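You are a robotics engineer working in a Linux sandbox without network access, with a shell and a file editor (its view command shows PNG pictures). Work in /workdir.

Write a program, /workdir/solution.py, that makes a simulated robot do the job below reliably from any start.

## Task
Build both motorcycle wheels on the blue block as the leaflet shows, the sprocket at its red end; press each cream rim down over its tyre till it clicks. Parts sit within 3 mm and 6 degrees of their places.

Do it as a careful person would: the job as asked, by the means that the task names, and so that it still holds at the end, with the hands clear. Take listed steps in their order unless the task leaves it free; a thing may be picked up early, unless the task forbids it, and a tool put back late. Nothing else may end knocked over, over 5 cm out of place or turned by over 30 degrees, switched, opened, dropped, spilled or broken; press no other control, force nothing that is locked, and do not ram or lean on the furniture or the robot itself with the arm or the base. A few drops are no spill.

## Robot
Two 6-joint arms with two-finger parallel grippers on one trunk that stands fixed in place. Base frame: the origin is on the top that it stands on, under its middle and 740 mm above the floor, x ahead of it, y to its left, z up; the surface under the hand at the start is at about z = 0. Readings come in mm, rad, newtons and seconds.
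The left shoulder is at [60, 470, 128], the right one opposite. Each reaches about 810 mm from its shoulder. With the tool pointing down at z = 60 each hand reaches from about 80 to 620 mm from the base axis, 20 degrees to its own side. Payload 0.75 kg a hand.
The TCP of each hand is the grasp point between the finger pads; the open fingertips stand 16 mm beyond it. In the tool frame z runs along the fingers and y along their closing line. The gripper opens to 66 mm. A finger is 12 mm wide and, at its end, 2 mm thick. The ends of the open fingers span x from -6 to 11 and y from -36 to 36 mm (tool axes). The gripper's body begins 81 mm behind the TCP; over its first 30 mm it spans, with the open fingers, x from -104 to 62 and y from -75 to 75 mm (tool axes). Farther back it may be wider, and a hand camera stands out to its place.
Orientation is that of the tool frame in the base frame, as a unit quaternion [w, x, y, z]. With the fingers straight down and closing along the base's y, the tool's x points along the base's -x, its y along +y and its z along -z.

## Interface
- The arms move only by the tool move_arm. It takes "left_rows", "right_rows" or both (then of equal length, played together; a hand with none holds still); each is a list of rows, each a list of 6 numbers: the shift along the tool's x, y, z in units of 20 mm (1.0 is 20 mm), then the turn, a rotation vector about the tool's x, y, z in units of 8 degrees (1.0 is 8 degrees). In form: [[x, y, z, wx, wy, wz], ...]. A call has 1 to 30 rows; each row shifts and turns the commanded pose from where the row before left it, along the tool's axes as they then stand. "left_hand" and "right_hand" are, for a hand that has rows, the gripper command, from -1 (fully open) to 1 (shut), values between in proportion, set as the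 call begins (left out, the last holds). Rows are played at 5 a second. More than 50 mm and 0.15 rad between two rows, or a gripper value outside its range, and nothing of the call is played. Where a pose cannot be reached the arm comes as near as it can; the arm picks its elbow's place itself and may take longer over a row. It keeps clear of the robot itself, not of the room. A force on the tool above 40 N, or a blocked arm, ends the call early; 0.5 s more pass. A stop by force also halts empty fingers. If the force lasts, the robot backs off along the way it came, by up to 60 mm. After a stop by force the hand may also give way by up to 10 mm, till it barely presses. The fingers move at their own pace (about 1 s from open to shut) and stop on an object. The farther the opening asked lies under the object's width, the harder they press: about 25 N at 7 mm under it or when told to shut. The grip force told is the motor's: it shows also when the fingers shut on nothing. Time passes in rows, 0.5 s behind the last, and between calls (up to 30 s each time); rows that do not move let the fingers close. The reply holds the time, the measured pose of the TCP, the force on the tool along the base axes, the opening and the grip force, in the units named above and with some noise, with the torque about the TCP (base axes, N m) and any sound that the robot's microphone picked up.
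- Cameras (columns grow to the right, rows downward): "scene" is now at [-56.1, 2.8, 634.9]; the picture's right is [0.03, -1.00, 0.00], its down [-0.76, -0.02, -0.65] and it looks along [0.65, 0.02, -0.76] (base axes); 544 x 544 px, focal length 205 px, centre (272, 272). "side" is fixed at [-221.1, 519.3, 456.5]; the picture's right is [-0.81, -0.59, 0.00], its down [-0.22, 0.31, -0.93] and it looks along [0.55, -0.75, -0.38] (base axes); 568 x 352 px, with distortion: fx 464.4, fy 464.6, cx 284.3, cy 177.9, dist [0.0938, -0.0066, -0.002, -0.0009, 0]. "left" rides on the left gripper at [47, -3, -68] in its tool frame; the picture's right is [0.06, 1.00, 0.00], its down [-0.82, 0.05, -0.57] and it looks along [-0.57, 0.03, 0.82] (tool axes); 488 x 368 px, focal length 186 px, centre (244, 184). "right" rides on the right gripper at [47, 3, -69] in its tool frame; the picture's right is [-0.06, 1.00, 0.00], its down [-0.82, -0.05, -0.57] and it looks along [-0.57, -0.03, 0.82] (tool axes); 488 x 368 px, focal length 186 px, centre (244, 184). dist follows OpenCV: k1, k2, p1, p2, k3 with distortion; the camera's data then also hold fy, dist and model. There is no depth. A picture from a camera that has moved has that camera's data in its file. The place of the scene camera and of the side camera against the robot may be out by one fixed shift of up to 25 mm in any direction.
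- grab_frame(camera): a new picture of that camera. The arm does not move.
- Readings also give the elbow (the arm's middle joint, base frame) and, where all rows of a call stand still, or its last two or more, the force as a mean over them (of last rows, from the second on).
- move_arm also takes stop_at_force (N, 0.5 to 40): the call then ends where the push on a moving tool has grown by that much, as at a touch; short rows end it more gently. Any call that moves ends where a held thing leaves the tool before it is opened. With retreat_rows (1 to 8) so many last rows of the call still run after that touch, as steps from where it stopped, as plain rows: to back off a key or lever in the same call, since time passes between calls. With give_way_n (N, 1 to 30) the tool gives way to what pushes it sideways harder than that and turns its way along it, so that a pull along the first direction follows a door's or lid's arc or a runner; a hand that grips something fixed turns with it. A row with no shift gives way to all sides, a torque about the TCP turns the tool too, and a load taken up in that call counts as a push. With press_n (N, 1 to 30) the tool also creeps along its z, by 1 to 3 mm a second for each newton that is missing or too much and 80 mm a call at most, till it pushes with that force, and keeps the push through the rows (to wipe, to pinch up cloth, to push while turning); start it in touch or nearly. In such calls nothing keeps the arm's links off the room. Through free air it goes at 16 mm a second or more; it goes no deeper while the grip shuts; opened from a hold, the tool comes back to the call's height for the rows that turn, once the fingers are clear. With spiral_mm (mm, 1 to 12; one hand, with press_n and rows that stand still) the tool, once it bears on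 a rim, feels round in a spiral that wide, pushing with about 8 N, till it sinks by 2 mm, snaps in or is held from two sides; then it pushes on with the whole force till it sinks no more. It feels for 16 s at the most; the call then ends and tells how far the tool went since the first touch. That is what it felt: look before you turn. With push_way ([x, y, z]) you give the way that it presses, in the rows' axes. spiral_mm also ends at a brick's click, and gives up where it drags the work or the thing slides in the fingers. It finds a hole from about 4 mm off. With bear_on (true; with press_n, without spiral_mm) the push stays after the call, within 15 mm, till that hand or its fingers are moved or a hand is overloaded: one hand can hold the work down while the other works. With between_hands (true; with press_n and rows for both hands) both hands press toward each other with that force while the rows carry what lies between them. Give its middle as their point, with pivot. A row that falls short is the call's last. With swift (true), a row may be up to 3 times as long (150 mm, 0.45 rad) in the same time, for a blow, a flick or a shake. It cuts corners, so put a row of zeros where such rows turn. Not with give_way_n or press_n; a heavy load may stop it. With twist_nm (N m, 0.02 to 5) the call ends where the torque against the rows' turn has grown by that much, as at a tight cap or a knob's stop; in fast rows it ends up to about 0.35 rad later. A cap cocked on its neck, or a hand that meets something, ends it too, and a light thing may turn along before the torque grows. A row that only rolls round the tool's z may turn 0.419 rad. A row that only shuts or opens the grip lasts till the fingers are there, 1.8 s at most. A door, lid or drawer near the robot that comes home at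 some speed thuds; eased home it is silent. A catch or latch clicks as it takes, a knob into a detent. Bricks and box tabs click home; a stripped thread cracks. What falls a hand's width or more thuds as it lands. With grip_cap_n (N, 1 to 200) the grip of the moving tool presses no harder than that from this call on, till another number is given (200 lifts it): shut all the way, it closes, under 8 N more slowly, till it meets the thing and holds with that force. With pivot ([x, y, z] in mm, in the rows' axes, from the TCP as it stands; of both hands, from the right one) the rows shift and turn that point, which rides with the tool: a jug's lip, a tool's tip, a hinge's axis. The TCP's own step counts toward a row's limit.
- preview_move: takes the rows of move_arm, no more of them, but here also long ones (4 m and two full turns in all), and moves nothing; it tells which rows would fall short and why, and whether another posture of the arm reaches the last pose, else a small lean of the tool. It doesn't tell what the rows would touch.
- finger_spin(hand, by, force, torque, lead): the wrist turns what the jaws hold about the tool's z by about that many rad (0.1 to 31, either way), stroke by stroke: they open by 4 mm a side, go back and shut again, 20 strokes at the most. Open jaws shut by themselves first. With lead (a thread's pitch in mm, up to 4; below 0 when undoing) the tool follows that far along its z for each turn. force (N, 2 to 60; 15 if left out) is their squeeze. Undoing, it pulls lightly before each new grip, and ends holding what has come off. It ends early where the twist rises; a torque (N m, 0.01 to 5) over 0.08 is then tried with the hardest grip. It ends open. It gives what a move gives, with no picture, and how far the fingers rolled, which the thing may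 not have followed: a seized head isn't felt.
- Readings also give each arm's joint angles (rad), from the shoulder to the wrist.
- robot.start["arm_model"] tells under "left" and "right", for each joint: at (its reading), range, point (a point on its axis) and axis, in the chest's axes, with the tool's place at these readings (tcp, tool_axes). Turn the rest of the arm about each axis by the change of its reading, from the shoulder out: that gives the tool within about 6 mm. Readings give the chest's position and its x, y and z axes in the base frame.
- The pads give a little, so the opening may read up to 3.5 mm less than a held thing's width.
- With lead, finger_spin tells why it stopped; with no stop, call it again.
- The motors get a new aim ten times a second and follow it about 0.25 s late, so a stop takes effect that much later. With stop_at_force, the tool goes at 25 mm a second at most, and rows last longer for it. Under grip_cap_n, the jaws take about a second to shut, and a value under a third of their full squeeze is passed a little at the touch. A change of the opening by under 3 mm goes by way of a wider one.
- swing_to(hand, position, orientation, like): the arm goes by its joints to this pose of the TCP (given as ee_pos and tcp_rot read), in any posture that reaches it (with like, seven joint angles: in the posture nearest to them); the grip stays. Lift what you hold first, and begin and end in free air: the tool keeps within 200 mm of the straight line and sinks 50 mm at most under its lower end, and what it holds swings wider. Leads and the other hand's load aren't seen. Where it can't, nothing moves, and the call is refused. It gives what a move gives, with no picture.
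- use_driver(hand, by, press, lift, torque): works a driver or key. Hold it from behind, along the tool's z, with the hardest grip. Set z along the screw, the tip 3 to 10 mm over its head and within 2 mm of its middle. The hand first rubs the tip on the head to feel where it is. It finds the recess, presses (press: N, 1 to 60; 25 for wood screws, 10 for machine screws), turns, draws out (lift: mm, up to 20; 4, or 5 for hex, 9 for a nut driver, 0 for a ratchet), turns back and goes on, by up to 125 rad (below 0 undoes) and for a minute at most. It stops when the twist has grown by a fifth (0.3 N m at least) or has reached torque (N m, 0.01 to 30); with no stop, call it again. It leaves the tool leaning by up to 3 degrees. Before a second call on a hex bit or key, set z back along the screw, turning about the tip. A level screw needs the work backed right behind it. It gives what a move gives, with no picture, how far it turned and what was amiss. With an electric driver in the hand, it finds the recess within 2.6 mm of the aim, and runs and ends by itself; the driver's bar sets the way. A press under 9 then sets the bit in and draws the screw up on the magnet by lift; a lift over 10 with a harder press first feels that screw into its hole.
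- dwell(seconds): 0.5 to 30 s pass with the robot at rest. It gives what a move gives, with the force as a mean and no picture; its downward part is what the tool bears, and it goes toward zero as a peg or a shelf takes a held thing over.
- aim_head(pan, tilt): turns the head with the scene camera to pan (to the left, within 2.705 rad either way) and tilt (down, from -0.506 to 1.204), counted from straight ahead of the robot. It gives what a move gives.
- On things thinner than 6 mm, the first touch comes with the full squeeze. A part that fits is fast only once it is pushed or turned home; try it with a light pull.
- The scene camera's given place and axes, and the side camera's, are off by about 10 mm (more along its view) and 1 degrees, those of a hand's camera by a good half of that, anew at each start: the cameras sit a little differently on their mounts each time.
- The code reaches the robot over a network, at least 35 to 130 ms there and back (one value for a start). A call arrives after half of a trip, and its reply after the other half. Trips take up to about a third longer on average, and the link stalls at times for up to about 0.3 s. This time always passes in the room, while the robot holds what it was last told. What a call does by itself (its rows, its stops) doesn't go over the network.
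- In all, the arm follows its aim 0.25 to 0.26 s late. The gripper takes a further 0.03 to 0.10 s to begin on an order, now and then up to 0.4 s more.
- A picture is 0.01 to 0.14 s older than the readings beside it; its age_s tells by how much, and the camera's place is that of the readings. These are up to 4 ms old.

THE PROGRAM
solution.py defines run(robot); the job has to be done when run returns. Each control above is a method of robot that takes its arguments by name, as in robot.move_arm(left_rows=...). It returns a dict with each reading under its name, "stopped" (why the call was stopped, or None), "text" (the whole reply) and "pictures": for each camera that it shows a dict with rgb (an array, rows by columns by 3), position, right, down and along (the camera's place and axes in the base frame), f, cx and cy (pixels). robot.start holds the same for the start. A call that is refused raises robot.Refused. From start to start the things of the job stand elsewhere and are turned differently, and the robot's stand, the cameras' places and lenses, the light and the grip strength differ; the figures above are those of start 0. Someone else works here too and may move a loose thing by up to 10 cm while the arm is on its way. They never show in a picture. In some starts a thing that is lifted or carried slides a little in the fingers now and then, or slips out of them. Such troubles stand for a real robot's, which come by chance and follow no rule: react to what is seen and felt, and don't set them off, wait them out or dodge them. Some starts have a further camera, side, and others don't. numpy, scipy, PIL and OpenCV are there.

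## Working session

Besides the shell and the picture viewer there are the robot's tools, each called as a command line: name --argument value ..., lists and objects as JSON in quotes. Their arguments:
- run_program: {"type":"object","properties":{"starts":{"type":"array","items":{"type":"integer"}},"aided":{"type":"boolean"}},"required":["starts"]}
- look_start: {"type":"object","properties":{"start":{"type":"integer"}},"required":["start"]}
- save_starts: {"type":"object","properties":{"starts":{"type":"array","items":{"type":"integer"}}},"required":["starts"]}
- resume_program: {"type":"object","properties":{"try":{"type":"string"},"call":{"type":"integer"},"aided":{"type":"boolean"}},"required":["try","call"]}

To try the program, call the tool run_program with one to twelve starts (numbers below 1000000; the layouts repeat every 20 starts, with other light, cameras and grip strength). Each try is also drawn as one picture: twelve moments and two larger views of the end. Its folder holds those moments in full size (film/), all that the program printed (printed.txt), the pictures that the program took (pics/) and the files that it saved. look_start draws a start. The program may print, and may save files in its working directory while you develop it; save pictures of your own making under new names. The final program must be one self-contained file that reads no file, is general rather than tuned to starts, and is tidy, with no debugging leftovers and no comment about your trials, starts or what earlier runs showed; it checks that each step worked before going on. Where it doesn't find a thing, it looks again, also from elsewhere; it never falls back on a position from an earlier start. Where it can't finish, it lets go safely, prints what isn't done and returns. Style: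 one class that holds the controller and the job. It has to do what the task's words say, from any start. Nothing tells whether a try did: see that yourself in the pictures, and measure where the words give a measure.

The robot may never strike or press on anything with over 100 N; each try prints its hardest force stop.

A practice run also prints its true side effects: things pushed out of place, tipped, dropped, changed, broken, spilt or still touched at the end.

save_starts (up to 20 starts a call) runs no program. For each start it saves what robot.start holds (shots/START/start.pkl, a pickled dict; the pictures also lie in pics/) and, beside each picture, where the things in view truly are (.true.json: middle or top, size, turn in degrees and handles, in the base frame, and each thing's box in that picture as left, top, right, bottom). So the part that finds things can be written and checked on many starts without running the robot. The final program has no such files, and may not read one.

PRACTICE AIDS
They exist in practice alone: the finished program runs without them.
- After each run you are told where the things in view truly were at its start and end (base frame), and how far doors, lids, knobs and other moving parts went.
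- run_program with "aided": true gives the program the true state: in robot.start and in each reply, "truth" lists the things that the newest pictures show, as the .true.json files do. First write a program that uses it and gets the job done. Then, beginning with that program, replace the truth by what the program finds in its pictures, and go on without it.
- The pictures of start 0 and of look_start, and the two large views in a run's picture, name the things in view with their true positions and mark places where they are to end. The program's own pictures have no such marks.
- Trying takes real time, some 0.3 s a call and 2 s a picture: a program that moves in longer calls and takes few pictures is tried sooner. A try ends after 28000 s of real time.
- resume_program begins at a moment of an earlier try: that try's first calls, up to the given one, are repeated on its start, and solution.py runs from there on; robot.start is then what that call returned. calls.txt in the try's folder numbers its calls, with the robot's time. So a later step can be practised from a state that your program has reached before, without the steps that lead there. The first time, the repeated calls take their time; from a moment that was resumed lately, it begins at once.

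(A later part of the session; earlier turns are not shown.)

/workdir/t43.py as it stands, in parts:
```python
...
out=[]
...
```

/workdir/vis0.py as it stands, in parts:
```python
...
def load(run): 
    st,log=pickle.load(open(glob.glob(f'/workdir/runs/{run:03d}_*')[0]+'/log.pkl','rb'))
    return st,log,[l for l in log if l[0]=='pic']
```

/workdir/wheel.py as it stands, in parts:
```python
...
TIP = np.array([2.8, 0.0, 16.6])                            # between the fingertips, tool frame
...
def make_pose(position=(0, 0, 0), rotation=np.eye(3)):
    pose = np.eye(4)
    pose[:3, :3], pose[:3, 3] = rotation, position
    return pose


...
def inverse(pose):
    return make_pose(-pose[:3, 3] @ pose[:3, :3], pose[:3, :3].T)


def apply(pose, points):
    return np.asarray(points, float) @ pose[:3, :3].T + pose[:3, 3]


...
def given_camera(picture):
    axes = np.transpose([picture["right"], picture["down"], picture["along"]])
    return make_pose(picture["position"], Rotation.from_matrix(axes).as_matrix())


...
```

run_program --starts '[100,101,102,103,104,105,106,107,108,109]'

```text
start 100: the program ran to its end; ended at 628 s after 489 calls; force stops 0; side effects: none; picture: runs/031_start100/film.png
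truly, at the start (base frame, mm): brake drum middle [253.0, -12.0, 23.0], turned -90.0 degrees; chain sprocket middle [253.0, -80.0, 23.0], turned -90.0 degrees; grey wheel core middle [338.0, 199.0, 5.0], turned 2.0 degrees; treaded tyre middle [348.0, -277.0, 15.0], turned 43.0 degrees; grey wheel core middle [372.0, 94.0, 20.0], turned -32.0 degrees; treaded tyre middle [206.0, -257.0, 16.0], turned 23.0 degrees; cream wheel rim middle [199.0, -120.0, 17.0], turned 5.0 degrees; cream wheel rim middle [267.0, -159.0, 17.0], turned 99.0 degrees; wheel block middle [355.0, -50.0, 34.0], turned -90.0 degrees; wheel project board middle [325.0, -50.0, 12.0], turned -90.0 degrees; wheel leaflet middle [592.0, -75.0, 133.0], turned -88.0 degrees
truly, at the end (base frame, mm): brake drum middle [355.0, -6.0, 34.0], turned -109.0 degrees; chain sprocket middle [356.0, -93.0, 34.0], turned -90.0 degrees; grey wheel core middle [355.0, -94.0, 43.0], turned 1.0 degrees; treaded tyre middle [355.0, -6.0, 46.0], turned 42.0 degrees; grey wheel core middle [355.0, -6.0, 43.0], turned -33.0 degrees; treaded tyre middle [355.0, -94.0, 46.0], turned 29.0 degrees; cream wheel rim middle [355.0, -94.0, 55.0], turned 5.0 degrees; cream wheel rim middle [355.0, -6.0, 55.0], turned 100.0 degrees; red tape gun middle [369.0, -606.0, 29.0], turned 10.0 degrees; wheel block middle [355.0, -50.0, 34.0], turned -90.0 degrees; wheel project board middle [325.0, -50.0, 12.0], turned -90.0 degrees; address label middle [360.0, -790.0, 75.0], turned -90.0 degrees; brown carton left top flap middle [215.0, -795.0, 9.0], turned to 0.0 degrees (shut 90.0, open 0.0)
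truly, parts that move: brown carton left top flap turns from 90 (shut) to 0 (open) degrees: 0 at the start, 0 to 0 on the way, 0 at the end
Both wheels are built and have clicked.

start 101: the program ran to its end; ended at 642 s after 452 calls; force stops 0; side effects: none; picture: runs/031_start101/film.png
truly, at the start (base frame, mm): brake drum middle [253.0, 38.0, 23.0], turned -90.0 degrees; chain sprocket middle [253.0, -30.0, 23.0], turned -90.0 degrees; grey wheel core middle [431.0, 249.0, 5.0], turned 18.0 degrees; treaded tyre middle [416.0, -157.0, 24.0], turned -131.0 degrees; grey wheel core middle [269.0, 188.0, 16.0], turned -143.0 degrees; treaded tyre middle [270.0, -202.0, 21.0], turned 17.0 degrees; cream wheel rim middle [180.0, 187.0, 12.0], turned 48.0 degrees; cream wheel rim middle [163.0, -148.0, 6.0], turned -143.0 degrees; wheel block middle [355.0, 0.0, 34.0], turned -90.0 degrees; wheel project board middle [325.0, 0.0, 12.0], turned -90.0 degrees; wheel leaflet middle [596.0, -22.0, 133.0], turned -92.0 degrees
truly, at the end (base frame, mm): brake drum middle [355.0, 45.0, 34.0], turned -90.0 degrees; chain sprocket middle [356.0, -43.0, 34.0], turned -91.0 degrees; grey wheel core middle [355.0, -44.0, 43.0], turned -82.0 degrees; treaded tyre middle [355.0, 45.0, 46.0], turned 124.0 degrees; grey wheel core middle [355.0, 45.0, 43.0], turned -143.0 degrees; treaded tyre middle [355.0, -44.0, 46.0], turned 18.0 degrees; cream wheel rim middle [355.0, 45.0, 55.0], turned 51.0 degrees; cream wheel rim middle [355.0, -44.0, 55.0], turned -143.0 degrees; red tape gun middle [369.0, -556.0, 29.0], turned 10.0 degrees; address label middle [360.0, -740.0, 75.0], turned -90.0 degrees; brown carton left top flap middle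 [215.0, -745.0, 9.0], turned to 0.0 degrees (shut 90.0, open 0.0); label feeder middle [386.0, -740.0, 38.0], turned -90.0 degrees; brown carton left wall middle [125.0, -745.0, 9.0], turned to 2.0 degrees (shut 90.0, open 0.0); brown carton front top flap middle [219.0, -780.0, 2.0], turned to 0.0 degrees (shut 90.0, open 0.0)
truly, parts that move: brown carton left top flap turns from 90 (shut) to 0 (open) degrees: 0 at the start, 0 to 0 on the way, 0 at the end; brown carton left wall turns from 90 (shut) to 0 (open) degrees: 2 at the start, 2 to 2 on the way, 2 at the end; brown carton front top flap turns from 90 (shut) to 0 (open) degrees: 0 at the start, 0 to 0 on the way, 0 at the end
Both wheels are built and have clicked.

start 102: the program ran to its end; ended at 569 s after 413 calls; force stops 0; side effects: none; picture: runs/031_start102/film.png
truly, at the start (base frame, mm): brake drum middle [153.0, -12.0, 23.0], turned -90.0 degrees; chain sprocket middle [153.0, -80.0, 23.0], turned -90.0 degrees; grey wheel core middle [242.0, 85.0, 16.0], turned 147.0 degrees; treaded tyre middle [321.0, -231.0, 21.0], turned -108.0 degrees; grey wheel core middle [344.0, 183.0, 12.0], turned -8.0 degrees; treaded tyre middle [197.0, -258.0, 22.0], turned 13.0 degrees; cream wheel rim middle [221.0, 196.0, 6.0], turned -130.0 degrees; cream wheel rim middle [39.0, -175.0, 6.0], turned 23.0 degrees; wheel block middle [255.0, -50.0, 34.0], turned -90.0 degrees; wheel project board middle [225.0, -50.0, 12.0], turned -90.0 degrees; wheel leaflet middle [508.0, -23.0, 133.0], turned -90.0 degrees
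truly, at the end (base frame, mm): brake drum middle [255.0, -6.0, 34.0], turned -90.0 degrees; chain sprocket middle [255.0, -94.0, 34.0], turned -90.0 degrees; grey wheel core middle [255.0, -6.0, 43.0], turned 146.0 degrees; treaded tyre middle [255.0, -6.0, 46.0], turned -107.0 degrees; grey wheel core middle [255.0, -94.0, 43.0], turned -9.0 degrees; treaded tyre middle [255.0, -94.0, 46.0], turned 13.0 degrees; cream wheel rim middle [255.0, -6.0, 55.0], turned -129.0 degrees; cream wheel rim middle [255.0, -94.0, 55.0], turned 24.0 degrees; red tape gun middle [269.0, -606.0, 29.0], turned 10.0 degrees; wheel block middle [255.0, -50.0, 34.0], turned -90.0 degrees; wheel project board middle [225.0, -50.0, 12.0], turned -90.0 degrees; address label middle [260.0, -790.0, 75.0], turned -90.0 degrees; label feeder middle [286.0, -790.0, 38.0], turned -90.0 degrees
Both wheels are built and have clicked.

start 103: the program ran to its end; ended at 543 s after 406 calls; force stops 0; side effects: none; picture: runs/031_start103/film.png
truly, at the start (base frame, mm): brake drum middle [203.0, 38.0, 23.0], turned -90.0 degrees; chain sprocket middle [203.0, -30.0, 23.0], turned -90.0 degrees; grey wheel core middle [389.0, -122.0, 16.0], turned 65.0 degrees; treaded tyre middle [359.0, -248.0, 11.0], turned 86.0 degrees; grey wheel core middle [241.0, 259.0, 5.0], turned -84.0 degrees; treaded tyre middle [109.0, -109.0, 6.0], turned -128.0 degrees; cream wheel rim middle [153.0, 113.0, 17.0], turned -64.0 degrees; cream wheel rim middle [222.0, -94.0, 17.0], turned -77.0 degrees; wheel block middle [305.0, 0.0, 34.0], turned -90.0 degrees; wheel project board middle [275.0, 0.0, 12.0], turned -90.0 degrees; wheel leaflet middle [555.0, 45.0, 133.0], turned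 -88.0 degrees
truly, at the end (base frame, mm): brake drum middle [305.0, 44.0, 34.0], turned -90.0 degrees; chain sprocket middle [305.0, -44.0, 34.0], turned -91.0 degrees; grey wheel core middle [305.0, -44.0, 43.0], turned 66.0 degrees; treaded tyre middle [305.0, -45.0, 46.0], turned 87.0 degrees; grey wheel core middle [305.0, 44.0, 43.0], turned -83.0 degrees; treaded tyre middle [305.0, 45.0, 46.0], turned -127.0 degrees; cream wheel rim middle [305.0, 44.0, 55.0], turned -64.0 degrees; cream wheel rim middle [305.0, -44.0, 55.0], turned -76.0 degrees; red tape gun middle [319.0, -556.0, 29.0], turned 10.0 degrees; address label middle [310.0, -740.0, 75.0], turned -90.0 degrees; label feeder middle [336.0, -740.0, 38.0], turned -90.0 degrees; brown carton left top flap middle [165.0, -745.0, 9.0], turned to 0.0 degrees (shut 90.0, open 0.0); brown carton front top flap middle [169.0, -780.0, 2.0], turned to 0.0 degrees (shut 90.0, open 0.0)
truly, parts that move: brown carton left top flap turns from 90 (shut) to 0 (open) degrees: 0 at the start, 0 to 0 on the way, 0 at the end; brown carton left wall turns from 90 (shut) to 0 (open) degrees: 2 at the start, 2 to 2 on the way, 2 at the end; brown carton front top flap turns from 90 (shut) to 0 (open) degrees: 0 at the start, 0 to 0 on the way, 0 at the end
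Both wheels are built and have clicked.

start 104: the program ran to its end; ended at 626 s after 478 calls; force stops 0; side effects: none; picture: runs/031_start104/film.png
truly, at the start (base frame, mm): brake drum middle [203.0, -12.0, 23.0], turned -90.0 degrees; chain sprocket middle [203.0, -80.0, 23.0], turned -90.0 degrees; grey wheel core middle [345.0, 110.0, 23.0], turned -90.0 degrees; treaded tyre middle [280.0, -188.0, 21.0], turned 101.0 degrees; grey wheel core middle [240.0, 81.0, 16.0], turned -4.0 degrees; treaded tyre middle [300.0, -307.0, 6.0], turned 95.0 degrees; cream wheel rim middle [308.0, 194.0, 6.0], turned 129.0 degrees; cream wheel rim middle [134.0, -169.0, 13.0], turned -19.0 degrees; wheel block middle [305.0, -50.0, 34.0], turned -90.0 degrees; wheel project board middle [275.0, -50.0, 12.0], turned -90.0 degrees; wheel leaflet middle [534.0, -123.0, 133.0], turned -89.0 degrees
truly, at the end (base frame, mm): brake drum middle [305.0, -5.0, 34.0], turned -90.0 degrees; chain sprocket middle [305.0, -93.0, 34.0], turned -90.0 degrees; grey wheel core middle [305.0, -6.0, 43.0], turned -90.0 degrees; treaded tyre middle [305.0, -5.0, 46.0], turned 101.0 degrees; grey wheel core middle [305.0, -94.0, 43.0], turned -3.0 degrees; treaded tyre middle [305.0, -94.0, 46.0], turned 95.0 degrees; cream wheel rim middle [305.0, -6.0, 55.0], turned 129.0 degrees; cream wheel rim middle [305.0, -94.0, 55.0], turned -18.0 degrees; red tape gun middle [319.0, -606.0, 29.0], turned 10.0 degrees; wheel block middle [305.0, -50.0, 34.0], turned -90.0 degrees; wheel leaflet middle [534.0, -123.0, 133.0], turned -89.0 degrees; wheel project board middle [275.0, -50.0, 12.0], turned -90.0 degrees; address label middle [310.0, -790.0, 75.0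], turned -90.0 degrees; label feeder middle [336.0, -790.0, 38.0], turned -90.0 degrees
Both wheels are built and have clicked.

start 105: the program ran to its end; ended at 605 s after 466 calls; force stops 0; side effects: none; picture: runs/031_start105/film.png
truly, at the start (base frame, mm): brake drum middle [153.0, -12.0, 23.0], turned -90.0 degrees; chain sprocket middle [153.0, -80.0, 23.0], turned -90.0 degrees; grey wheel core middle [286.0, 186.0, 12.0], turned 166.0 degrees; treaded tyre middle [40.0, -189.0, 6.0], turned -165.0 degrees; grey wheel core middle [259.0, 101.0, 16.0], turned 132.0 degrees; treaded tyre middle [195.0, -314.0, 6.0], turned -116.0 degrees; cream wheel rim middle [132.0, 138.0, 17.0], turned -78.0 degrees; cream wheel rim middle [297.0, -261.0, 20.0], turned -27.0 degrees; wheel block middle [255.0, -50.0, 34.0], turned -90.0 degrees; wheel leaflet middle [484.0, -20.0, 133.0], turned -90.0 degrees; wheel project board middle [225.0, -50.0, 12.0], turned -90.0 degrees
truly, at the end (base frame, mm): brake drum middle [255.0, -5.0, 34.0], turned -90.0 degrees; chain sprocket middle [255.0, -93.0, 34.0], turned -90.0 degrees; grey wheel core middle [255.0, -94.0, 43.0], turned 166.0 degrees; treaded tyre middle [255.0, -94.0, 46.0], turned -165.0 degrees; grey wheel core middle [255.0, -5.0, 43.0], turned 134.0 degrees; treaded tyre middle [255.0, -6.0, 46.0], turned -113.0 degrees; cream wheel rim middle [255.0, -5.0, 55.0], turned -78.0 degrees; cream wheel rim middle [255.0, -94.0, 55.0], turned -26.0 degrees; red tape gun middle [269.0, -606.0, 29.0], turned 10.0 degrees; wheel block middle [255.0, -50.0, 34.0], turned -90.0 degrees; wheel project board middle [225.0, -50.0, 12.0], turned -90.0 degrees; address label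 middle [260.0, -790.0, 75.0], turned -90.0 degrees; label feeder middle [286.0, -790.0, 38.0], turned -90.0 degrees
Both wheels are built and have clicked.

start 106: the program ran to its end; ended at 542 s after 419 calls; force stops 0; side effects: none; picture: runs/031_start106/film.png
truly, at the start (base frame, mm): brake drum middle [203.0, 88.0, 23.0], turned -90.0 degrees; chain sprocket middle [203.0, 20.0, 23.0], turned -90.0 degrees; grey wheel core middle [322.0, 302.0, 5.0], turned -170.0 degrees; treaded tyre middle [308.0, -206.0, 6.0], turned -162.0 degrees; grey wheel core middle [187.0, 237.0, 16.0], turned -46.0 degrees; treaded tyre middle [198.0, -109.0, 17.0], turned -101.0 degrees; cream wheel rim middle [269.0, 253.0, 17.0], turned 106.0 degrees; cream wheel rim middle [167.0, 146.0, 19.0], turned 163.0 degrees; red tape gun middle [319.0, -506.0, 29.0], turned 10.0 degrees; address label middle [310.0, -690.0, 75.0], turned -90.0 degrees; label feeder middle [336.0, -690.0, 38.0], turned -90.0 degrees; brown carton left top flap middle [165.0, -695.0, 9.0], turned to 0.0 degrees (shut 90.0, open 0.0); brown carton front top flap middle [169.0, -730.0, 2.0], turned to 0.0 degrees (shut 90.0, open 0.0); wheel leaflet middle [556.0, 122.0, 133.0], turned -87.0 degrees; brown carton left wall middle [75.0, -695.0, 9.0], turned to 2.0 degrees (shut 90.0, open 0.0)
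truly, at the end (base frame, mm): brake drum middle [305.0, 94.0, 34.0], turned -105.0 degrees; chain sprocket middle [305.0, 6.0, 34.0], turned -89.0 degrees; grey wheel core middle [305.0, 6.0, 43.0], turned -168.0 degrees; treaded tyre middle [305.0, 6.0, 46.0], turned -159.0 degrees; grey wheel core middle [305.0, 94.0, 43.0], turned -45.0 degrees; treaded tyre middle [305.0, 94.0, 46.0], turned -100.0 degrees; cream wheel rim middle [305.0, 6.0, 55.0], turned 111.0 degrees; cream wheel rim middle [305.0, 94.0, 55.0], turned 162.0 degrees; red tape gun middle [319.0, -506.0, 29.0], turned 10.0 degrees; address label middle [310.0, -690.0, 75.0], turned -90.0 degrees; label feeder middle [336.0, -690.0, 38.0], turned -90.0 degrees; brown carton left top flap middle [165.0, -695.0, 9.0], turned to 0.0 degrees (shut 90.0, open 0.0); brown carton left wall middle [75.0, -695.0, 9.0], turned to 2.0 degrees (shut 90.0, open 0.0); brown carton front top flap middle [169.0, -730.0, 2.0], turned to 0.0 degrees (shut 90.0, open 0.0); wheel block middle [305.0, 50.0, 34.0], turned -90.0 degrees; wheel project board middle [275.0, 50.0, 12.0], turned -90.0 degrees
truly, parts that move: brown carton left top flap turns from 90 (shut) to 0 (open) degrees: 0 at the start, 0 to 0 on the way, 0 at the end; brown carton front top flap turns from 90 (shut) to 0 (open) degrees: 0 at the start, 0 to 0 on the way, 0 at the end; brown carton left wall turns from 90 (shut) to 0 (open) degrees: 2 at the start, 2 to 2 on the way, 2 at the end
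Both wheels are built and have clicked.

start 107: the program ran to its end; ended at 597 s after 436 calls; force stops 0; side effects: none; picture: runs/031_start107/film.png
truly, at the start (base frame, mm): brake drum middle [153.0, -12.0, 23.0], turned -90.0 degrees; chain sprocket middle [153.0, -80.0, 23.0], turned -90.0 degrees; grey wheel core middle [323.0, 169.0, 16.0], turned -43.0 degrees; treaded tyre middle [310.0, -313.0, 6.0], turned -167.0 degrees; grey wheel core middle [267.0, 88.0, 16.0], turned -50.0 degrees; treaded tyre middle [136.0, -235.0, 17.0], turned 87.0 degrees; cream wheel rim middle [140.0, 163.0, 17.0], turned -151.0 degrees; cream wheel rim middle [40.0, -152.0, 6.0], turned -21.0 degrees; wheel leaflet middle [486.0, -118.0, 133.0], turned -93.0 degrees; wheel block middle [255.0, -50.0, 34.0], turned -90.0 degrees; wheel project board middle [225.0, -50.0, 12.0], turned -90.0 degrees
truly, at the end (base frame, mm): brake drum middle [255.0, -5.0, 34.0], turned -90.0 degrees; chain sprocket middle [255.0, -93.0, 34.0], turned -91.0 degrees; grey wheel core middle [256.0, -5.0, 43.0], turned -42.0 degrees; treaded tyre middle [255.0, -94.0, 46.0], turned -167.0 degrees; grey wheel core middle [255.0, -94.0, 43.0], turned -51.0 degrees; treaded tyre middle [255.0, -5.0, 46.0], turned 88.0 degrees; cream wheel rim middle [256.0, -5.0, 55.0], turned -148.0 degrees; cream wheel rim middle [255.0, -94.0, 55.0], turned -21.0 degrees; red tape gun middle [269.0, -606.0, 29.0], turned 10.0 degrees; wheel leaflet middle [486.0, -118.0, 133.0], turned -93.0 degrees; wheel block middle [255.0, -49.0, 34.0], turned -90.0 degrees; address label middle [260.0, -790.0, 75.0], turned -90.0 degrees; wheel project board middle [225.0, -50.0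, 12.0], turned -90.0 degrees; label feeder middle [286.0, -790.0, 38.0], turned -90.0 degrees
Both wheels are built and have clicked.

start 108: the program ran to its end; ended at 581 s after 446 calls; force stops 0; side effects: none; picture: runs/031_start108/film.png
truly, at the start (base frame, mm): brake drum middle [253.0, -12.0, 23.0], turned -90.0 degrees; chain sprocket middle [253.0, -80.0, 23.0], turned -90.0 degrees; grey wheel core middle [436.0, 34.0, 16.0], turned 90.0 degrees; treaded tyre middle [241.0, -176.0, 21.0], turned 64.0 degrees; grey wheel core middle [275.0, 161.0, 16.0], turned 160.0 degrees; treaded tyre middle [351.0, -297.0, 11.0], turned 165.0 degrees; cream wheel rim middle [162.0, -205.0, 6.0], turned 90.0 degrees; cream wheel rim middle [275.0, 86.0, 17.0], turned -5.0 degrees; wheel block middle [355.0, -50.0, 34.0], turned -90.0 degrees; wheel project board middle [325.0, -50.0, 12.0], turned -90.0 degrees; wheel leaflet middle [589.0, -18.0, 133.0], turned -93.0 degrees
truly, at the end (base frame, mm): brake drum middle [356.0, -5.0, 34.0], turned -90.0 degrees; chain sprocket middle [355.0, -94.0, 34.0], turned -90.0 degrees; grey wheel core middle [355.0, -94.0, 43.0], turned 90.0 degrees; treaded tyre middle [355.0, -94.0, 46.0], turned 64.0 degrees; grey wheel core middle [356.0, -6.0, 43.0], turned 160.0 degrees; treaded tyre middle [356.0, -6.0, 46.0], turned 163.0 degrees; cream wheel rim middle [355.0, -94.0, 55.0], turned 89.0 degrees; cream wheel rim middle [356.0, -6.0, 55.0], turned -4.0 degrees; red tape gun middle [369.0, -606.0, 29.0], turned 10.0 degrees; wheel block middle [355.0, -50.0, 34.0], turned -90.0 degrees; wheel project board middle [325.0, -50.0, 12.0], turned -90.0 degrees; address label middle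 [360.0, -790.0, 75.0], turned -90.0 degrees; brown carton left top flap middle [215.0, -795.0, 9.0], turned to 0.0 degrees (shut 90.0, open 0.0)
truly, parts that move: brown carton left top flap turns from 90 (shut) to 0 (open) degrees: 0 at the start, 0 to 0 on the way, 0 at the end
Both wheels are built and have clicked.

start 109: the program ran to its end; ended at 568 s after 422 calls; force stops 0; side effects: none; picture: runs/031_start109/film.png
truly, at the start (base frame, mm): brake drum middle [253.0, -12.0, 23.0], turned -90.0 degrees; chain sprocket middle [253.0, -80.0, 23.0], turned -90.0 degrees; grey wheel core middle [282.0, 111.0, 20.0], turned 33.0 degrees; treaded tyre middle [423.0, -266.0, 19.0], turned 83.0 degrees; grey wheel core middle [421.0, 199.0, 5.0], turned 1.0 degrees; treaded tyre middle [273.0, -232.0, 22.0], turned 178.0 degrees; cream wheel rim middle [189.0, -186.0, 15.0], turned -134.0 degrees; cream wheel rim middle [198.0, -34.0, 17.0], turned -90.0 degrees; wheel block middle [355.0, -50.0, 34.0], turned -90.0 degrees; wheel project board middle [325.0, -50.0, 12.0], turned -90.0 degrees; wheel leaflet middle [590.0, -40.0, 133.0], turned -96.0 degrees
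truly, at the end (base frame, mm): brake drum middle [355.0, -5.0, 34.0], turned -91.0 degrees; chain sprocket middle [355.0, -93.0, 34.0], turned -89.0 degrees; grey wheel core middle [355.0, -6.0, 43.0], turned 34.0 degrees; treaded tyre middle [355.0, -6.0, 46.0], turned 85.0 degrees; grey wheel core middle [355.0, -93.0, 43.0], turned 1.0 degrees; treaded tyre middle [355.0, -94.0, 46.0], turned 177.0 degrees; cream wheel rim middle [355.0, -93.0, 55.0], turned -135.0 degrees; cream wheel rim middle [355.0, -6.0, 55.0], turned -89.0 degrees; red tape gun middle [369.0, -606.0, 29.0], turned 10.0 degrees; wheel block middle [355.0, -49.0, 34.0], turned -90.0 degrees; wheel project board middle [325.0, -50.0, 12.0], turned -90.0 degrees; address label middle [360.0, -790.0, 75.0], turned -90.0 degrees; brown carton left top flap middle [215.0, -795.0, 9.0], turned to 0.0 degrees (shut 90.0, open 0.0)
truly, parts that move: brown carton left top flap turns from 90 (shut) to 0 (open) degrees: 0 at the start, 0 to 0 on the way, 0 at the end
Both wheels are built and have clicked.
```

```bash
cd /workdir && ls runs/031_start100 runs/031_start100/film && ls runs/031_start100/pics | wc -l && sed -n 1,12p runs/031_start100/calls.txt | cut -c1-260 && sed -n 60,80p runs/031_start100/calls.txt | cut -c1-260; grep -il "stop\|left the tool\|thud" runs/031*/calls.txt; for d in runs/031*; do echo $d $(ls $d/pics/*.png | wc -l); done
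```

```text
runs/031_start100:
calls.txt
film
film.png
pics
printed.txt
solution.py

runs/031_start100/film:
00_0s.png
01_22s.png
02_68s.png
03_103s.png
04_129s.png
05_161s.png
06_202s.png
07_252s.png
08_314s.png
09_432s.png
10_534s.png
11_628s.png
150
1 3.4 s move_arm
2 4.6 s move_arm
3 8.6 s move_arm
4 11.4 s move_arm
5 12.6 s move_arm
6 16.4 s move_arm
7 16.5 s grab_frame
8 17.7 s move_arm
9 22.1 s move_arm
10 22.1 s grab_frame
11 24.9 s move_arm
12 25.0 s grab_frame
60 108.0 s move_arm
61 109.0 s move_arm
62 110.0 s move_arm
63 110.9 s move_arm
64 113.3 s move_arm
65 114.3 s move_arm
66 115.2 s move_arm
67 116.2 s move_arm
68 117.3 s move_arm
69 118.3 s move_arm
70 119.2 s move_arm
71 120.2 s move_arm
72 121.2 s move_arm
73 122.1 s move_arm
74 123.1 s move_arm
75 126.7 s move_arm
76 126.8 s grab_frame
77 127.8 s move_arm
78 128.8 s move_arm
79 129.8 s move_arm
80 130.8 s move_arm
runs/031_start100 75
runs/031_start101 79
runs/031_start102 73
runs/031_start103 67
runs/031_start104 82
runs/031_start105 75
runs/031_start106 67
runs/031_start107 69
runs/031_start108 67
runs/031_start109 73
```

View /workdir/runs/031_start100/film.png

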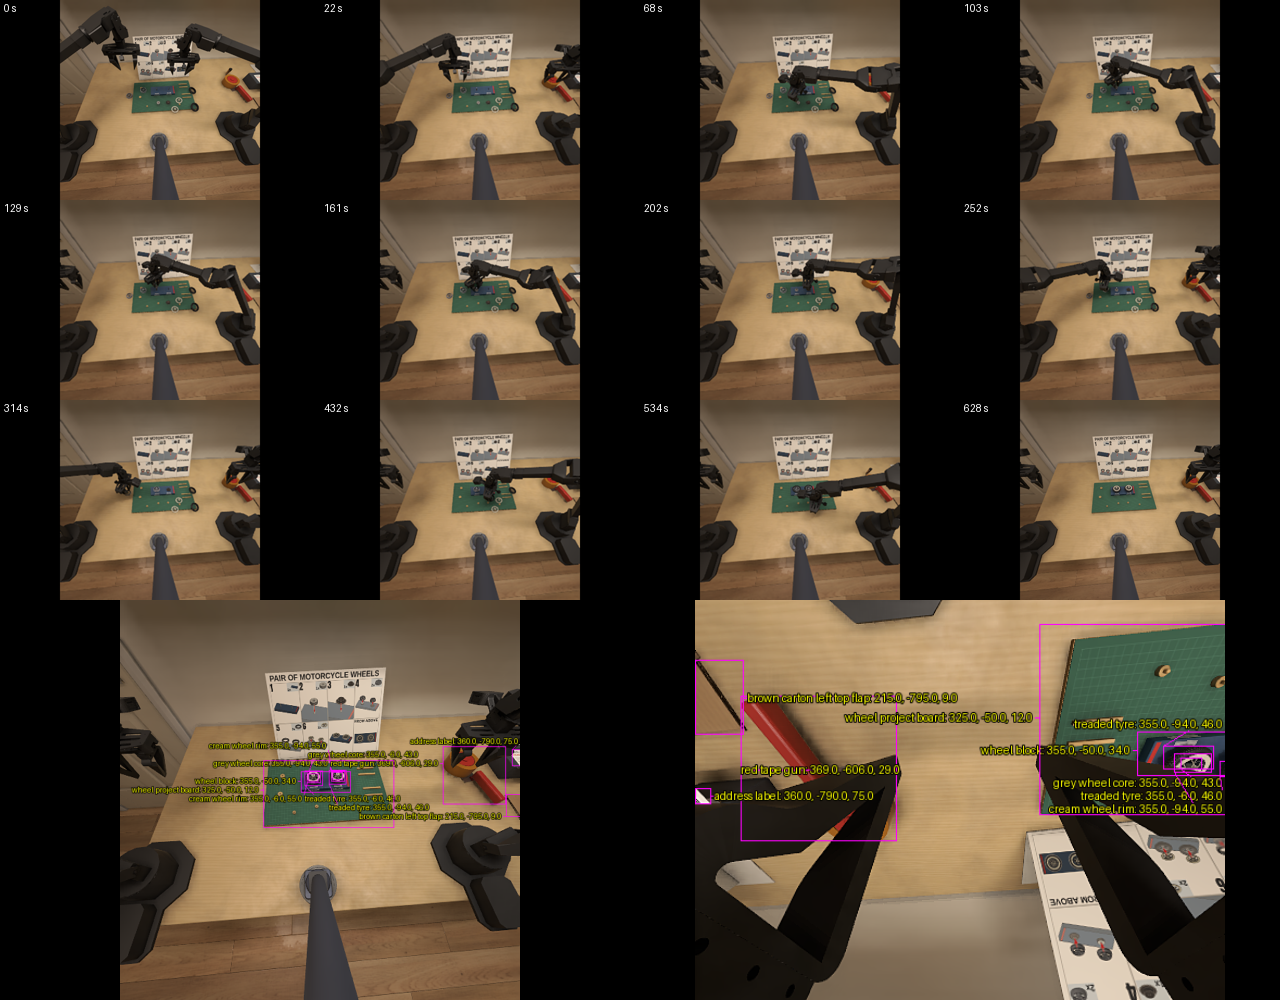

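```bash
cd /workdir && ls runs/031_start100/pics | head -6 && cat $(ls runs/031_start100/pics/*.json | sed -n 3p) | head -c 600; echo; cat > t49.py <<'E'
import sys,glob,json; sys.path.insert(0,'/workdir')
import numpy as np
from wheel import *
board={100:(325,-50),101:(325,0),102:(225,-50),103:(275,0),104:(275,-50),105:(225,-50),106:(275,50),107:(225,-50),108:(325,-50),109:(325,-50)}
mount={'left':make_pose([47,-3,-68],Rotation.from_matrix(np.transpose([[0.06,1,0],[-0.82,0.05,-0.57],[-0.57,0.03,0.82]])).as_matrix()),
       'right':make_pose([47,3,-69],Rotation.from_matrix(np.transpose([[-0.06,1,0],[-0.82,-0.05,-0.57],[-0.57,-0.03,0.82]])).as_matrix())}
for st in board:
    d='runs/031_start%d'%st; out=[]
    calls=[l.split() for l in open(d+'/calls.txt')]; T=[float(c[1]) for c in calls if c[3]=='grab_frame']
    F=[f for f in sorted(glob.glob(d+'/pics/*.json')) if 'true' not in f]
    F=F[len(F)-len(T):]
    for i,(f,t) in enumerate(zip(F,T)):
        h=f.split('_')[-1][:-5]
        if h not in mount or i<7: continue
        j=json.load(open(f)); tip=apply(given_camera(j)@inverse(mount[h]),TIP)-[*board[st],0]
        out.append('%s%s(%d,%d,%d)'%(f.split('/')[-1][1:3],h[0].upper(),*np.round(tip)))
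    print(st,' '.join(out))
E
python3 t49.py
```

```text
000_left.json
000_left.png
000_right.json
000_right.png
000_scene.json
000_scene.png
{"position": [-72.6, -7.4, 617.7], "right": [-0.0836, -0.9965, 0.0], "down": [-0.8581, 0.072, -0.5084], "along": [0.5066, -0.0425, -0.8611], "f": 261.1, "cx": 272.0, "cy": 272.0, "age_s": 0.03}
100 32R(-63,28,64) 34R(-64,30,35) 44R(-64,30,23) 51R(-64,31,19) 58R(37,38,76) 61R(37,37,61) 92R(37,36,50) 02R(38,37,56) 33R(33,42,69) 38R(-64,-35,69) 40R(-64,-39,36) 45R(-64,-38,22) 49R(-65,-38,22) 56R(35,-51,74) 60R(35,-51,63) 79R(36,-49,67) 85L(39,136,62) 87L(40,136,33) 92L(44,138,22) 05L(44,140,17) 12L(28,39,77) 20L(28,38,64) 45L(27,39,72) 50L(13,244,51) 52L(11,244,21) 59L(12,244,8) 63L(10,244,4) 68L(-115,64,45) 84L(-114,66,69) 90R(-97,59,57) 92R(-98,60,27) 00R(-98,59,16) 10R(-98,60,13) 16R(36,-51,73) 20R(35,-50,61) 39R(33,-53,68) 44R(-122,-227,49) 46R(-112,-219,25) 51R(-110,-216,11) 60R(-109,-215,7) 67R(38,-49,69) 72R(36,-50,52) 87R(33,-51,64) 91R(24,-238,51) 93R(25,-232,28) 99R(24,-225,13) 02R(23,-224,10) 10R(36,37,74) 22R(36,37,50) 40R(36,35,75) 44R(-119,-78,66) 46R(-116,-78,33) 51R(-118,-77,22) 57R(-118,-78,20) 63R(36,-49,80) 69R(36,-50,69) 94R(36,-51,84) 97R(-52,-116,64) 99R(-51,-116,34) 05R(-51,-116,22) 09R(-51,-116,19) 15R(37,37,80) 20R(37,38,69) 33R(37,36,87)
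101 34L(-72,42,67) 36L(-71,43,36) 46L(-72,42,24) 49L(-74,42,22) 57L(30,48,78) 65L(29,47,63) 92L(27,48,68) 98R(-64,-36,67) 01R(-66,-36,33) 11R(-65,-35,23) 21R(-65,-36,20) 28R(35,-49,75) 33R(35,-50,61) 52R(32,-46,63) 58L(-59,191,60) 61L(-57,190,31) 66L(-58,190,18) 71L(-59,191,15) 77L(29,47,77) 82L(29,48,63) 02L(29,49,70) 07L(108,252,54) 09L(104,253,17) 16L(104,252,8) 19L(104,251,5) 25L(-109,17,34) 37L(-113,16,69) 43R(-102,3,59) 45R(-103,4,30) 51R(-102,3,16) 55R(-102,3,13) 61R(35,-48,73) 64R(36,-49,60) 85R(35,-50,66) 89R(-55,-211,61) 91R(-50,-208,35) 98R(-48,-207,20) 01R(-49,-207,14) 07R(35,-49,73) 10R(35,-51,51) 27R(33,-53,64) 32R(94,-160,66) 34R(93,-160,38) 42R(93,-162,22) 49R(94,-161,19) 55R(-161,-48,41) 71R(-161,-48,67) 76L(-167,-38,47) 78L(-169,-36,22) 84L(-169,-36,6) 89L(-169,-37,4) 95L(28,48,76) 98L(28,47,55) 10L(30,45,73) 15L(-162,197,55) 17L(-151,196,26) 22L(-147,196,16) 25L(-146,196,15) 32L(29,45,83) 39L(30,47,69) 56L(29,49,84) 60R(-152,-153,55) 62R(-152,-153,21) 68R(-153,-152,11) 75R(-154,-154,9) 81R(35,-48,81) 85R(36,-49,67) 97R(36,-49,85)
102 32R(-68,38,66) 35R(-71,39,35) 45R(-72,39,21) 52R(-72,40,20) 60R(30,45,75) 64R(30,45,60) 84R(27,43,64) 89R(-70,-27,68) 92R(-71,-28,36) 98R(-70,-27,25) 05R(-71,-28,20) 12R(33,-43,75) 17R(33,-43,61) 40R(33,-43,66) 46L(20,138,61) 48L(19,137,31) 54L(18,136,20) 57L(18,137,15) 62L(32,46,77) 65L(30,45,64) 84L(31,44,65) 89L(123,246,56) 91L(119,237,26) 97L(120,234,14) 01L(119,234,11) 07L(-48,80,45) 23L(-50,83,70) 29R(-42,80,61) 31R(-43,80,30) 36R(-44,79,15) 42R(-44,82,13) 49R(33,-41,74) 52R(33,-42,60) 68R(31,-46,68) 73R(-30,-213,60) 75R(-27,-208,35) 83R(-25,-205,21) 89R(-28,-206,16) 96R(31,-42,72) 99R(33,-43,53) 11R(32,-44,67) 15R(100,-188,61) 17R(98,-183,32) 22R(98,-182,19) 29R(98,-181,14) 35R(33,45,70) 45R(32,42,53) 58R(30,39,66)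 65R(-185,-125,44) 67R(-185,-123,21) 73R(-185,-122,12) 76R(-184,-123,10) 84R(31,-41,82) 88R(33,-44,68) 06R(31,-43,80) 11L(-2,249,58) 13L(-2,249,23) 21L(-3,249,12) 24L(-3,247,11) 31L(31,45,84) 35L(32,46,69) 54L(31,46,88)
103 34L(-67,37,63) 36L(-67,39,34) 47L(-67,37,22) 50L(-67,37,20) 58L(34,44,74) 61L(34,43,62) 84L(36,47,66) 91R(-69,-33,65) 93R(-69,-33,35) 00R(-70,-33,23) 09R(-70,-32,21) 16R(32,-46,77) 23R(31,-46,62) 50R(27,-46,65) 55R(117,-123,62) 57R(114,-123,30) 65R(115,-123,16) 69R(114,-123,13) 76R(32,-45,72) 81R(32,-46,62) 06R(32,-41,66) 12L(-26,261,50) 14L(-28,258,19) 20L(-29,258,7) 28L(-30,258,4) 35L(33,42,74) 41L(34,42,62) 58L(34,45,67) 64R(84,-255,50) 66R(83,-251,23) 72R(83,-248,9) 77R(83,-248,5) 83R(32,-44,70) 88R(32,-45,52) 99R(32,-48,66) 07L(-171,-105,47) 09L(-165,-109,20) 16L(-163,-111,8) 26L(-163,-111,3) 32L(34,41,75) 35L(35,42,54) 55L(33,46,70) 60L(-118,112,66) 62L(-118,110,32) 67L(-116,111,21) 70L(-116,112,20) 76L(34,43,81) 85L(34,43,67) 01L(33,44,79) 06R(-52,-96,65) 08R(-50,-96,32) 16R(-50,-94,24) 21R(-51,-95,20) 28R(32,-45,82) 32R(32,-45,68) 47R(33,-45,80)
104 32R(-75,43,62) 34R(-73,46,37) 40R(-74,45,21) 45R(-74,45,18) 52R(30,50,72) 62R(28,50,59) 98R(25,51,63) 02R(-74,-21,67) 05R(-73,-22,34) 10R(-74,-23,23) 17R(-73,-23,19) 24R(29,-39,71) 29R(29,-38,60) 50R(30,-39,66) 56L(-35,123,58) 58L(-36,122,29) 64L(-36,125,66) 66L(-37,126,146) 70L(72,151,67) 72L(72,154,36) 77L(71,154,23) 81L(71,154,19) 88L(30,37,72) 93L(29,37,58) 14L(28,39,63) 20R(-58,70,58) 22R(-58,72,29) 31R(-58,74,18) 36R(-59,73,13) 42R(30,-38,72) 46R(30,-37,61) 72R(30,-39,67) 76R(11,-127,60) 78R(7,-131,33) 84R(7,-132,18) 92R(6,-134,14) 99R(29,-40,68) 04R(30,-39,50) 27R(32,-34,66) 30R(31,-38,84) 32R(30,-38,146) 34R(30,-39,114) 37R(31,-37,115) 40R(36,-29,87) 42R(33,-33,62) 47R(32,-37,47) 51R(31,-37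,43) 56R(29,50,79) 60R(30,51,52) 81R(28,52,62) 85R(25,-251,45) 87R(24,-252,19) 94R(25,-253,4) 97R(25,-252,1) 04R(31,-37,69) 07R(29,-37,51) 29R(26,-40,65) 33R(-163,-109,57) 35R(-152,-109,27) 41R(-148,-110,16) 46R(-148,-110,15) 52R(30,-37,78) 55R(30,-37,67) 72R(29,-37,83) 76L(36,238,52) 78L(34,237,21) 83L(34,239,10) 87L(34,238,9) 94L(30,36,78) 06L(29,37,67) 20L(26,40,76)
105 32R(-71,37,63) 35R(-70,38,33) 43R(-71,39,21) 53R(-72,40,17) 61R(31,45,71) 66R(30,46,56) 88R(30,46,59) 92R(31,46,57) 21R(27,46,66) 26R(-72,-28,65) 28R(-72,-28,34) 36R(-70,-28,21) 46R(-70,-29,18) 53R(32,-43,70) 58R(32,-43,59) 78R(31,-43,66) 84L(46,167,61) 87L(43,165,33) 94L(44,166,18) 97L(44,166,16) 04L(40,59,77) 10L(42,59,63) 31L(41,62,66) 35L(63,256,52) 38L(63,247,24) 45L(63,244,12) 51L(62,244,8) 56L(-33,103,44) 70L(-40,106,69) 75R(-45,91,57) 78R(-46,91,26) 83R(-46,92,15) 89R(-45,91,11) 96R(32,-45,70) 00R(32,-44,60) 17R(33,-44,65) 21R(-183,-138,44) 23R(-182,-138,18) 32R(-182,-138,4) 42R(-182,-139,-1) 48R(34,-44,67) 53R(32,-43,50) 63R(32,-43,65) 67R(-30,-261,44) 70R(-29,-262,18) 75R(-29,-262,4) 86R(-28,-261,0) 93R(32,47,70) 96R(31,45,50) 15R(32,46,64) 19R(74,-225,63) 21R(74,-213,34) 27R(73,-212,22) 31R(75,-211,22) 38R(35,-41,78) 41R(33,-43,67) 55R(32,-43,85) 60L(-80,203,68) 62L(-78,202,36) 73L(-79,203,23) 77L(-79,203,22) 83L(43,59,84) 88L(41,58,70) 08L(40,61,78)
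106 35L(-66,37,66) 37L(-65,36,38) 43L(-66,37,23) 47L(-67,38,20) 54L(34,42,72) 63L(34,44,62) 86L(38,45,69) 91L(-67,-32,68) 93L(-67,-30,39) 00L(-67,-32,25) 04L(-68,-31,23) 11L(33,-45,75) 19L(33,-44,64) 50L(32,-43,69) 55L(-83,188,59) 57L(-83,187,31) 64L(-83,187,17) 70L(-82,186,14) 77L(34,42,73) 84L(35,43,62) 04L(32,45,69) 09L(51,251,48) 11L(51,251,20) 16L(49,252,7) 20L(51,252,3) 28L(36,-45,71) 38L(34,-45,61) 57L(33,-44,68) 63R(39,-259,44) 65R(37,-256,19) 70R(37,-257,4) 79R(37,-257,-1) 85R(32,-47,72) 95R(34,-45,50) 17R(34,-49,60) 23L(-77,-150,50) 25L(-76,-157,35) 33L(-74,-160,20) 37L(-73,-162,18) 44L(33,45,74) 52L(35,42,53) 68L(34,45,70) 72L(-105,90,66) 74L(-104,92,37) 79L(-103,95,26) 86L(-103,93,24) 92L(34,42,81) 95L(34,42,69) 13L(32,43,86) 16L(-1,203,67) 18L(-1,204,33) 27L(-1,203,23) 39L(-2,203,21) 46L(35,-43,81) 49L(34,-44,70) 62L(33,-42,82)
107 32R(-66,29,64) 35R(-65,30,34) 42R(-66,31,22) 46R(-66,30,19) 54R(36,37,73) 57R(34,38,60) 85R(30,36,66) 89R(-67,-36,68) 92R(-66,-35,36) 98R(-67,-36,22) 06R(-67,-36,20) 13R(33,-51,71) 18R(34,-49,61) 37R(29,-45,67) 44L(101,222,59) 46L(100,220,30) 52L(99,221,17) 60L(99,221,15) 67L(31,43,67) 70L(32,47,62) 89L(31,51,69) 95R(45,123,50) 97R(48,130,30) 07R(48,132,17) 12R(49,132,13) 20R(35,-51,73) 26R(34,-50,60) 45R(34,-50,67) 50R(85,-261,44) 52R(86,-264,19) 57R(85,-265,6) 65R(85,-265,0) 71R(34,-46,71) 81R(33,-48,52) 00R(32,-50,68) 04R(-86,-192,58) 06R(-85,-190,31) 14R(-85,-189,17) 24R(-85,-191,11) 31R(35,37,71) 38R(33,39,52) 59R(34,37,64) 63R(-178,-111,53) 66R(-176,-109,21) 71R(-177,-110,10) 79R(-177,-110,8) 85R(33,-49,78) 90R(35,-49,68) 07R(32,-54,85) 12L(-83,216,64) 14L(-82,216,33) 21L(-83,216,21) 26L(-83,215,20) 33L(34,47,82) 37L(32,46,68) 45L(32,45,67) 53L(32,45,68) 79L(31,51,84)
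108 32R(-64,32,63) 35R(-65,31,32) 46R(-65,31,21) 56R(-65,31,16) 63R(36,40,70) 73R(36,38,57) 09R(35,41,61) 14R(-64,-34,69) 16R(-66,-36,33) 27R(-65,-37,21) 31R(-64,-37,20) 37R(36,-48,75) 42R(35,-50,61) 61R(35,-54,64) 67L(-53,206,60) 69L(-55,202,30) 75L(-54,200,17) 80L(-54,201,15) 87L(25,34,77) 00L(26,33,65) 31L(25,37,73) 37R(108,62,50) 39R(112,75,21) 52R(113,79,11) 59R(115,82,12) 66R(31,-49,72) 71R(31,-50,60) 95R(33,-50,62) 99R(-77,-136,57) 01R(-80,-134,32) 06R(-81,-134,16) 14R(-80,-132,13) 20R(36,-51,71) 23R(34,-50,49) 42R(33,-49,66) 47R(29,-259,48) 49R(27,-252,23) 55R(28,-250,8) 62R(26,-249,3) 70R(34,39,73) 75R(35,39,48) 89R(36,42,76) 92R(-155,-163,50) 94R(-155,-163,20) 99R(-155,-164,8) 04R(-154,-165,7) 11R(35,-52,77) 18R(35,-50,66) 36R(33,-53,75) 41L(-55,126,65) 43L(-56,126,35) 54L(-55,125,24) 57L(-55,124,22) 63L(26,33,84) 65L(25,33,71) 90L(27,35,83)
109 32R(-68,34,63) 35R(-67,35,33) 40R(-69,35,18) 49R(-68,35,18) 56R(34,42,74) 60R(34,42,58) 84R(35,43,62) 89R(-67,-32,69) 91R(-67,-32,34) 99R(-67,-32,22) 04R(-68,-32,19) 11R(34,-46,73) 18R(34,-45,60) 43R(34,-48,65) 48R(-50,150,59) 50R(-43,157,34) 57R(-38,160,23) 72R(-37,160,18) 78R(35,41,77) 82R(34,43,61) 00R(32,40,64) 06L(104,252,47) 08L(99,252,18) 13L(100,249,7) 22L(98,250,3) 27L(-96,74,42) 41L(-93,70,69) 46R(-92,65,57) 49R(-93,66,26) 54R(-94,66,15) 57R(-94,66,12) 64R(34,-46,73) 71R(33,-46,59) 91R(34,-47,63) 95R(-54,-186,62) 98R(-49,-185,35) 04R(-47,-184,21) 09R(-46,-185,16) 16R(34,-47,70) 23R(34,-48,50) 41R(32,-50,64) 45R(98,-229,51) 47R(96,-221,30) 53R(95,-216,14) 58R(97,-215,10) 65R(32,44,74) 68R(33,42,50) 80R(32,42,70) 85R(-151,-135,58) 87R(-135,-135,29) 94R(-131,-136,19) 97R(-131,-135,18) 03R(36,-46,80) 07R(34,-46,66) 22R(33,-47,78) 25R(-122,13,66) 27R(-122,14,33) 32R(-121,13,20) 37R(-122,14,18) 43R(35,42,82) 46R(34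,42,67) 65R(35,46,95)
```

```bash
cd /workdir && cat > t50.py <<'E'
import glob,cv2,numpy as np
def mont(items,out,cols=4,w=366,h=276):
    T=[]
    for st,n in items:
        f=[x for x in glob.glob('runs/031_start%d/pics/%03d_*.png'%(st,n))][0]
        im=cv2.resize(cv2.imread(f),(w,h),interpolation=cv2.INTER_AREA); cv2.putText(im,'%d/%d'%(st,n),(4,16),0,0.55,(0,255,255),2); T.append(im)
    while len(T)%cols: T.append(np.zeros_like(T[0]))
    cv2.imwrite(out,np.vstack([np.hstack(T[i:i+cols]) for i in range(0,len(T),cols)]))
mont([(104,n) for n in (156,158,164,166,292,299,304,327,330,332,342,351,356,360,381,429)],'v/f104.png')
mont([(100,n) for n in (61,92,102,133)]+[(105,n) for n in (66,88,92,121)]+[(107,n) for n in (437,445,453,479)],'v/f100.png')
E
ls runs/031_start104/pics/*.png | xargs -n1 basename | tr '\n' ' '; echo; ls runs/031_start107/pics/*.png | xargs -n1 basename | tail -8 | tr '\n' ' '
```

```text
000_left.png 000_right.png 000_scene.png 000_side.png 009_scene.png 013_left.png 015_left.png 018_left.png 023_right.png 026_right.png 028_right.png 032_right.png 034_right.png 040_right.png 045_right.png 052_right.png 062_right.png 098_right.png 102_right.png 105_right.png 110_right.png 117_right.png 124_right.png 129_right.png 150_right.png 156_left.png 158_left.png 164_left.png 166_left.png 170_left.png 172_left.png 177_left.png 181_left.png 188_left.png 193_left.png 214_left.png 220_right.png 222_right.png 231_right.png 236_right.png 242_right.png 246_right.png 272_right.png 276_right.png 278_right.png 284_right.png 292_right.png 299_right.png 304_right.png 327_right.png 330_right.png 332_right.png 334_right.png 337_right.png 340_right.png 342_right.png 347_right.png 351_right.png 356_right.png 360_right.png 381_right.png 385_right.png 387_right.png 394_right.png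 397_right.png 404_right.png 407_right.png 429_right.png 433_right.png 435_right.png 441_right.png 446_right.png 452_right.png 455_right.png 472_right.png 476_left.png 478_left.png 483_left.png 487_left.png 494_left.png 506_left.png 520_left.png 
414_left.png 421_left.png 426_left.png 433_left.png 437_left.png 445_left.png 453_left.png 479_left.png 
```

```bash
cd /workdir && python3 t50.py && ls -la v/f104.png v/f100.png
```

```text
-rw-r--r-- 1 agent agent 1591357 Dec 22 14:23 v/f100.png
-rw-r--r-- 1 agent agent 2297423 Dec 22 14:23 v/f104.png
```

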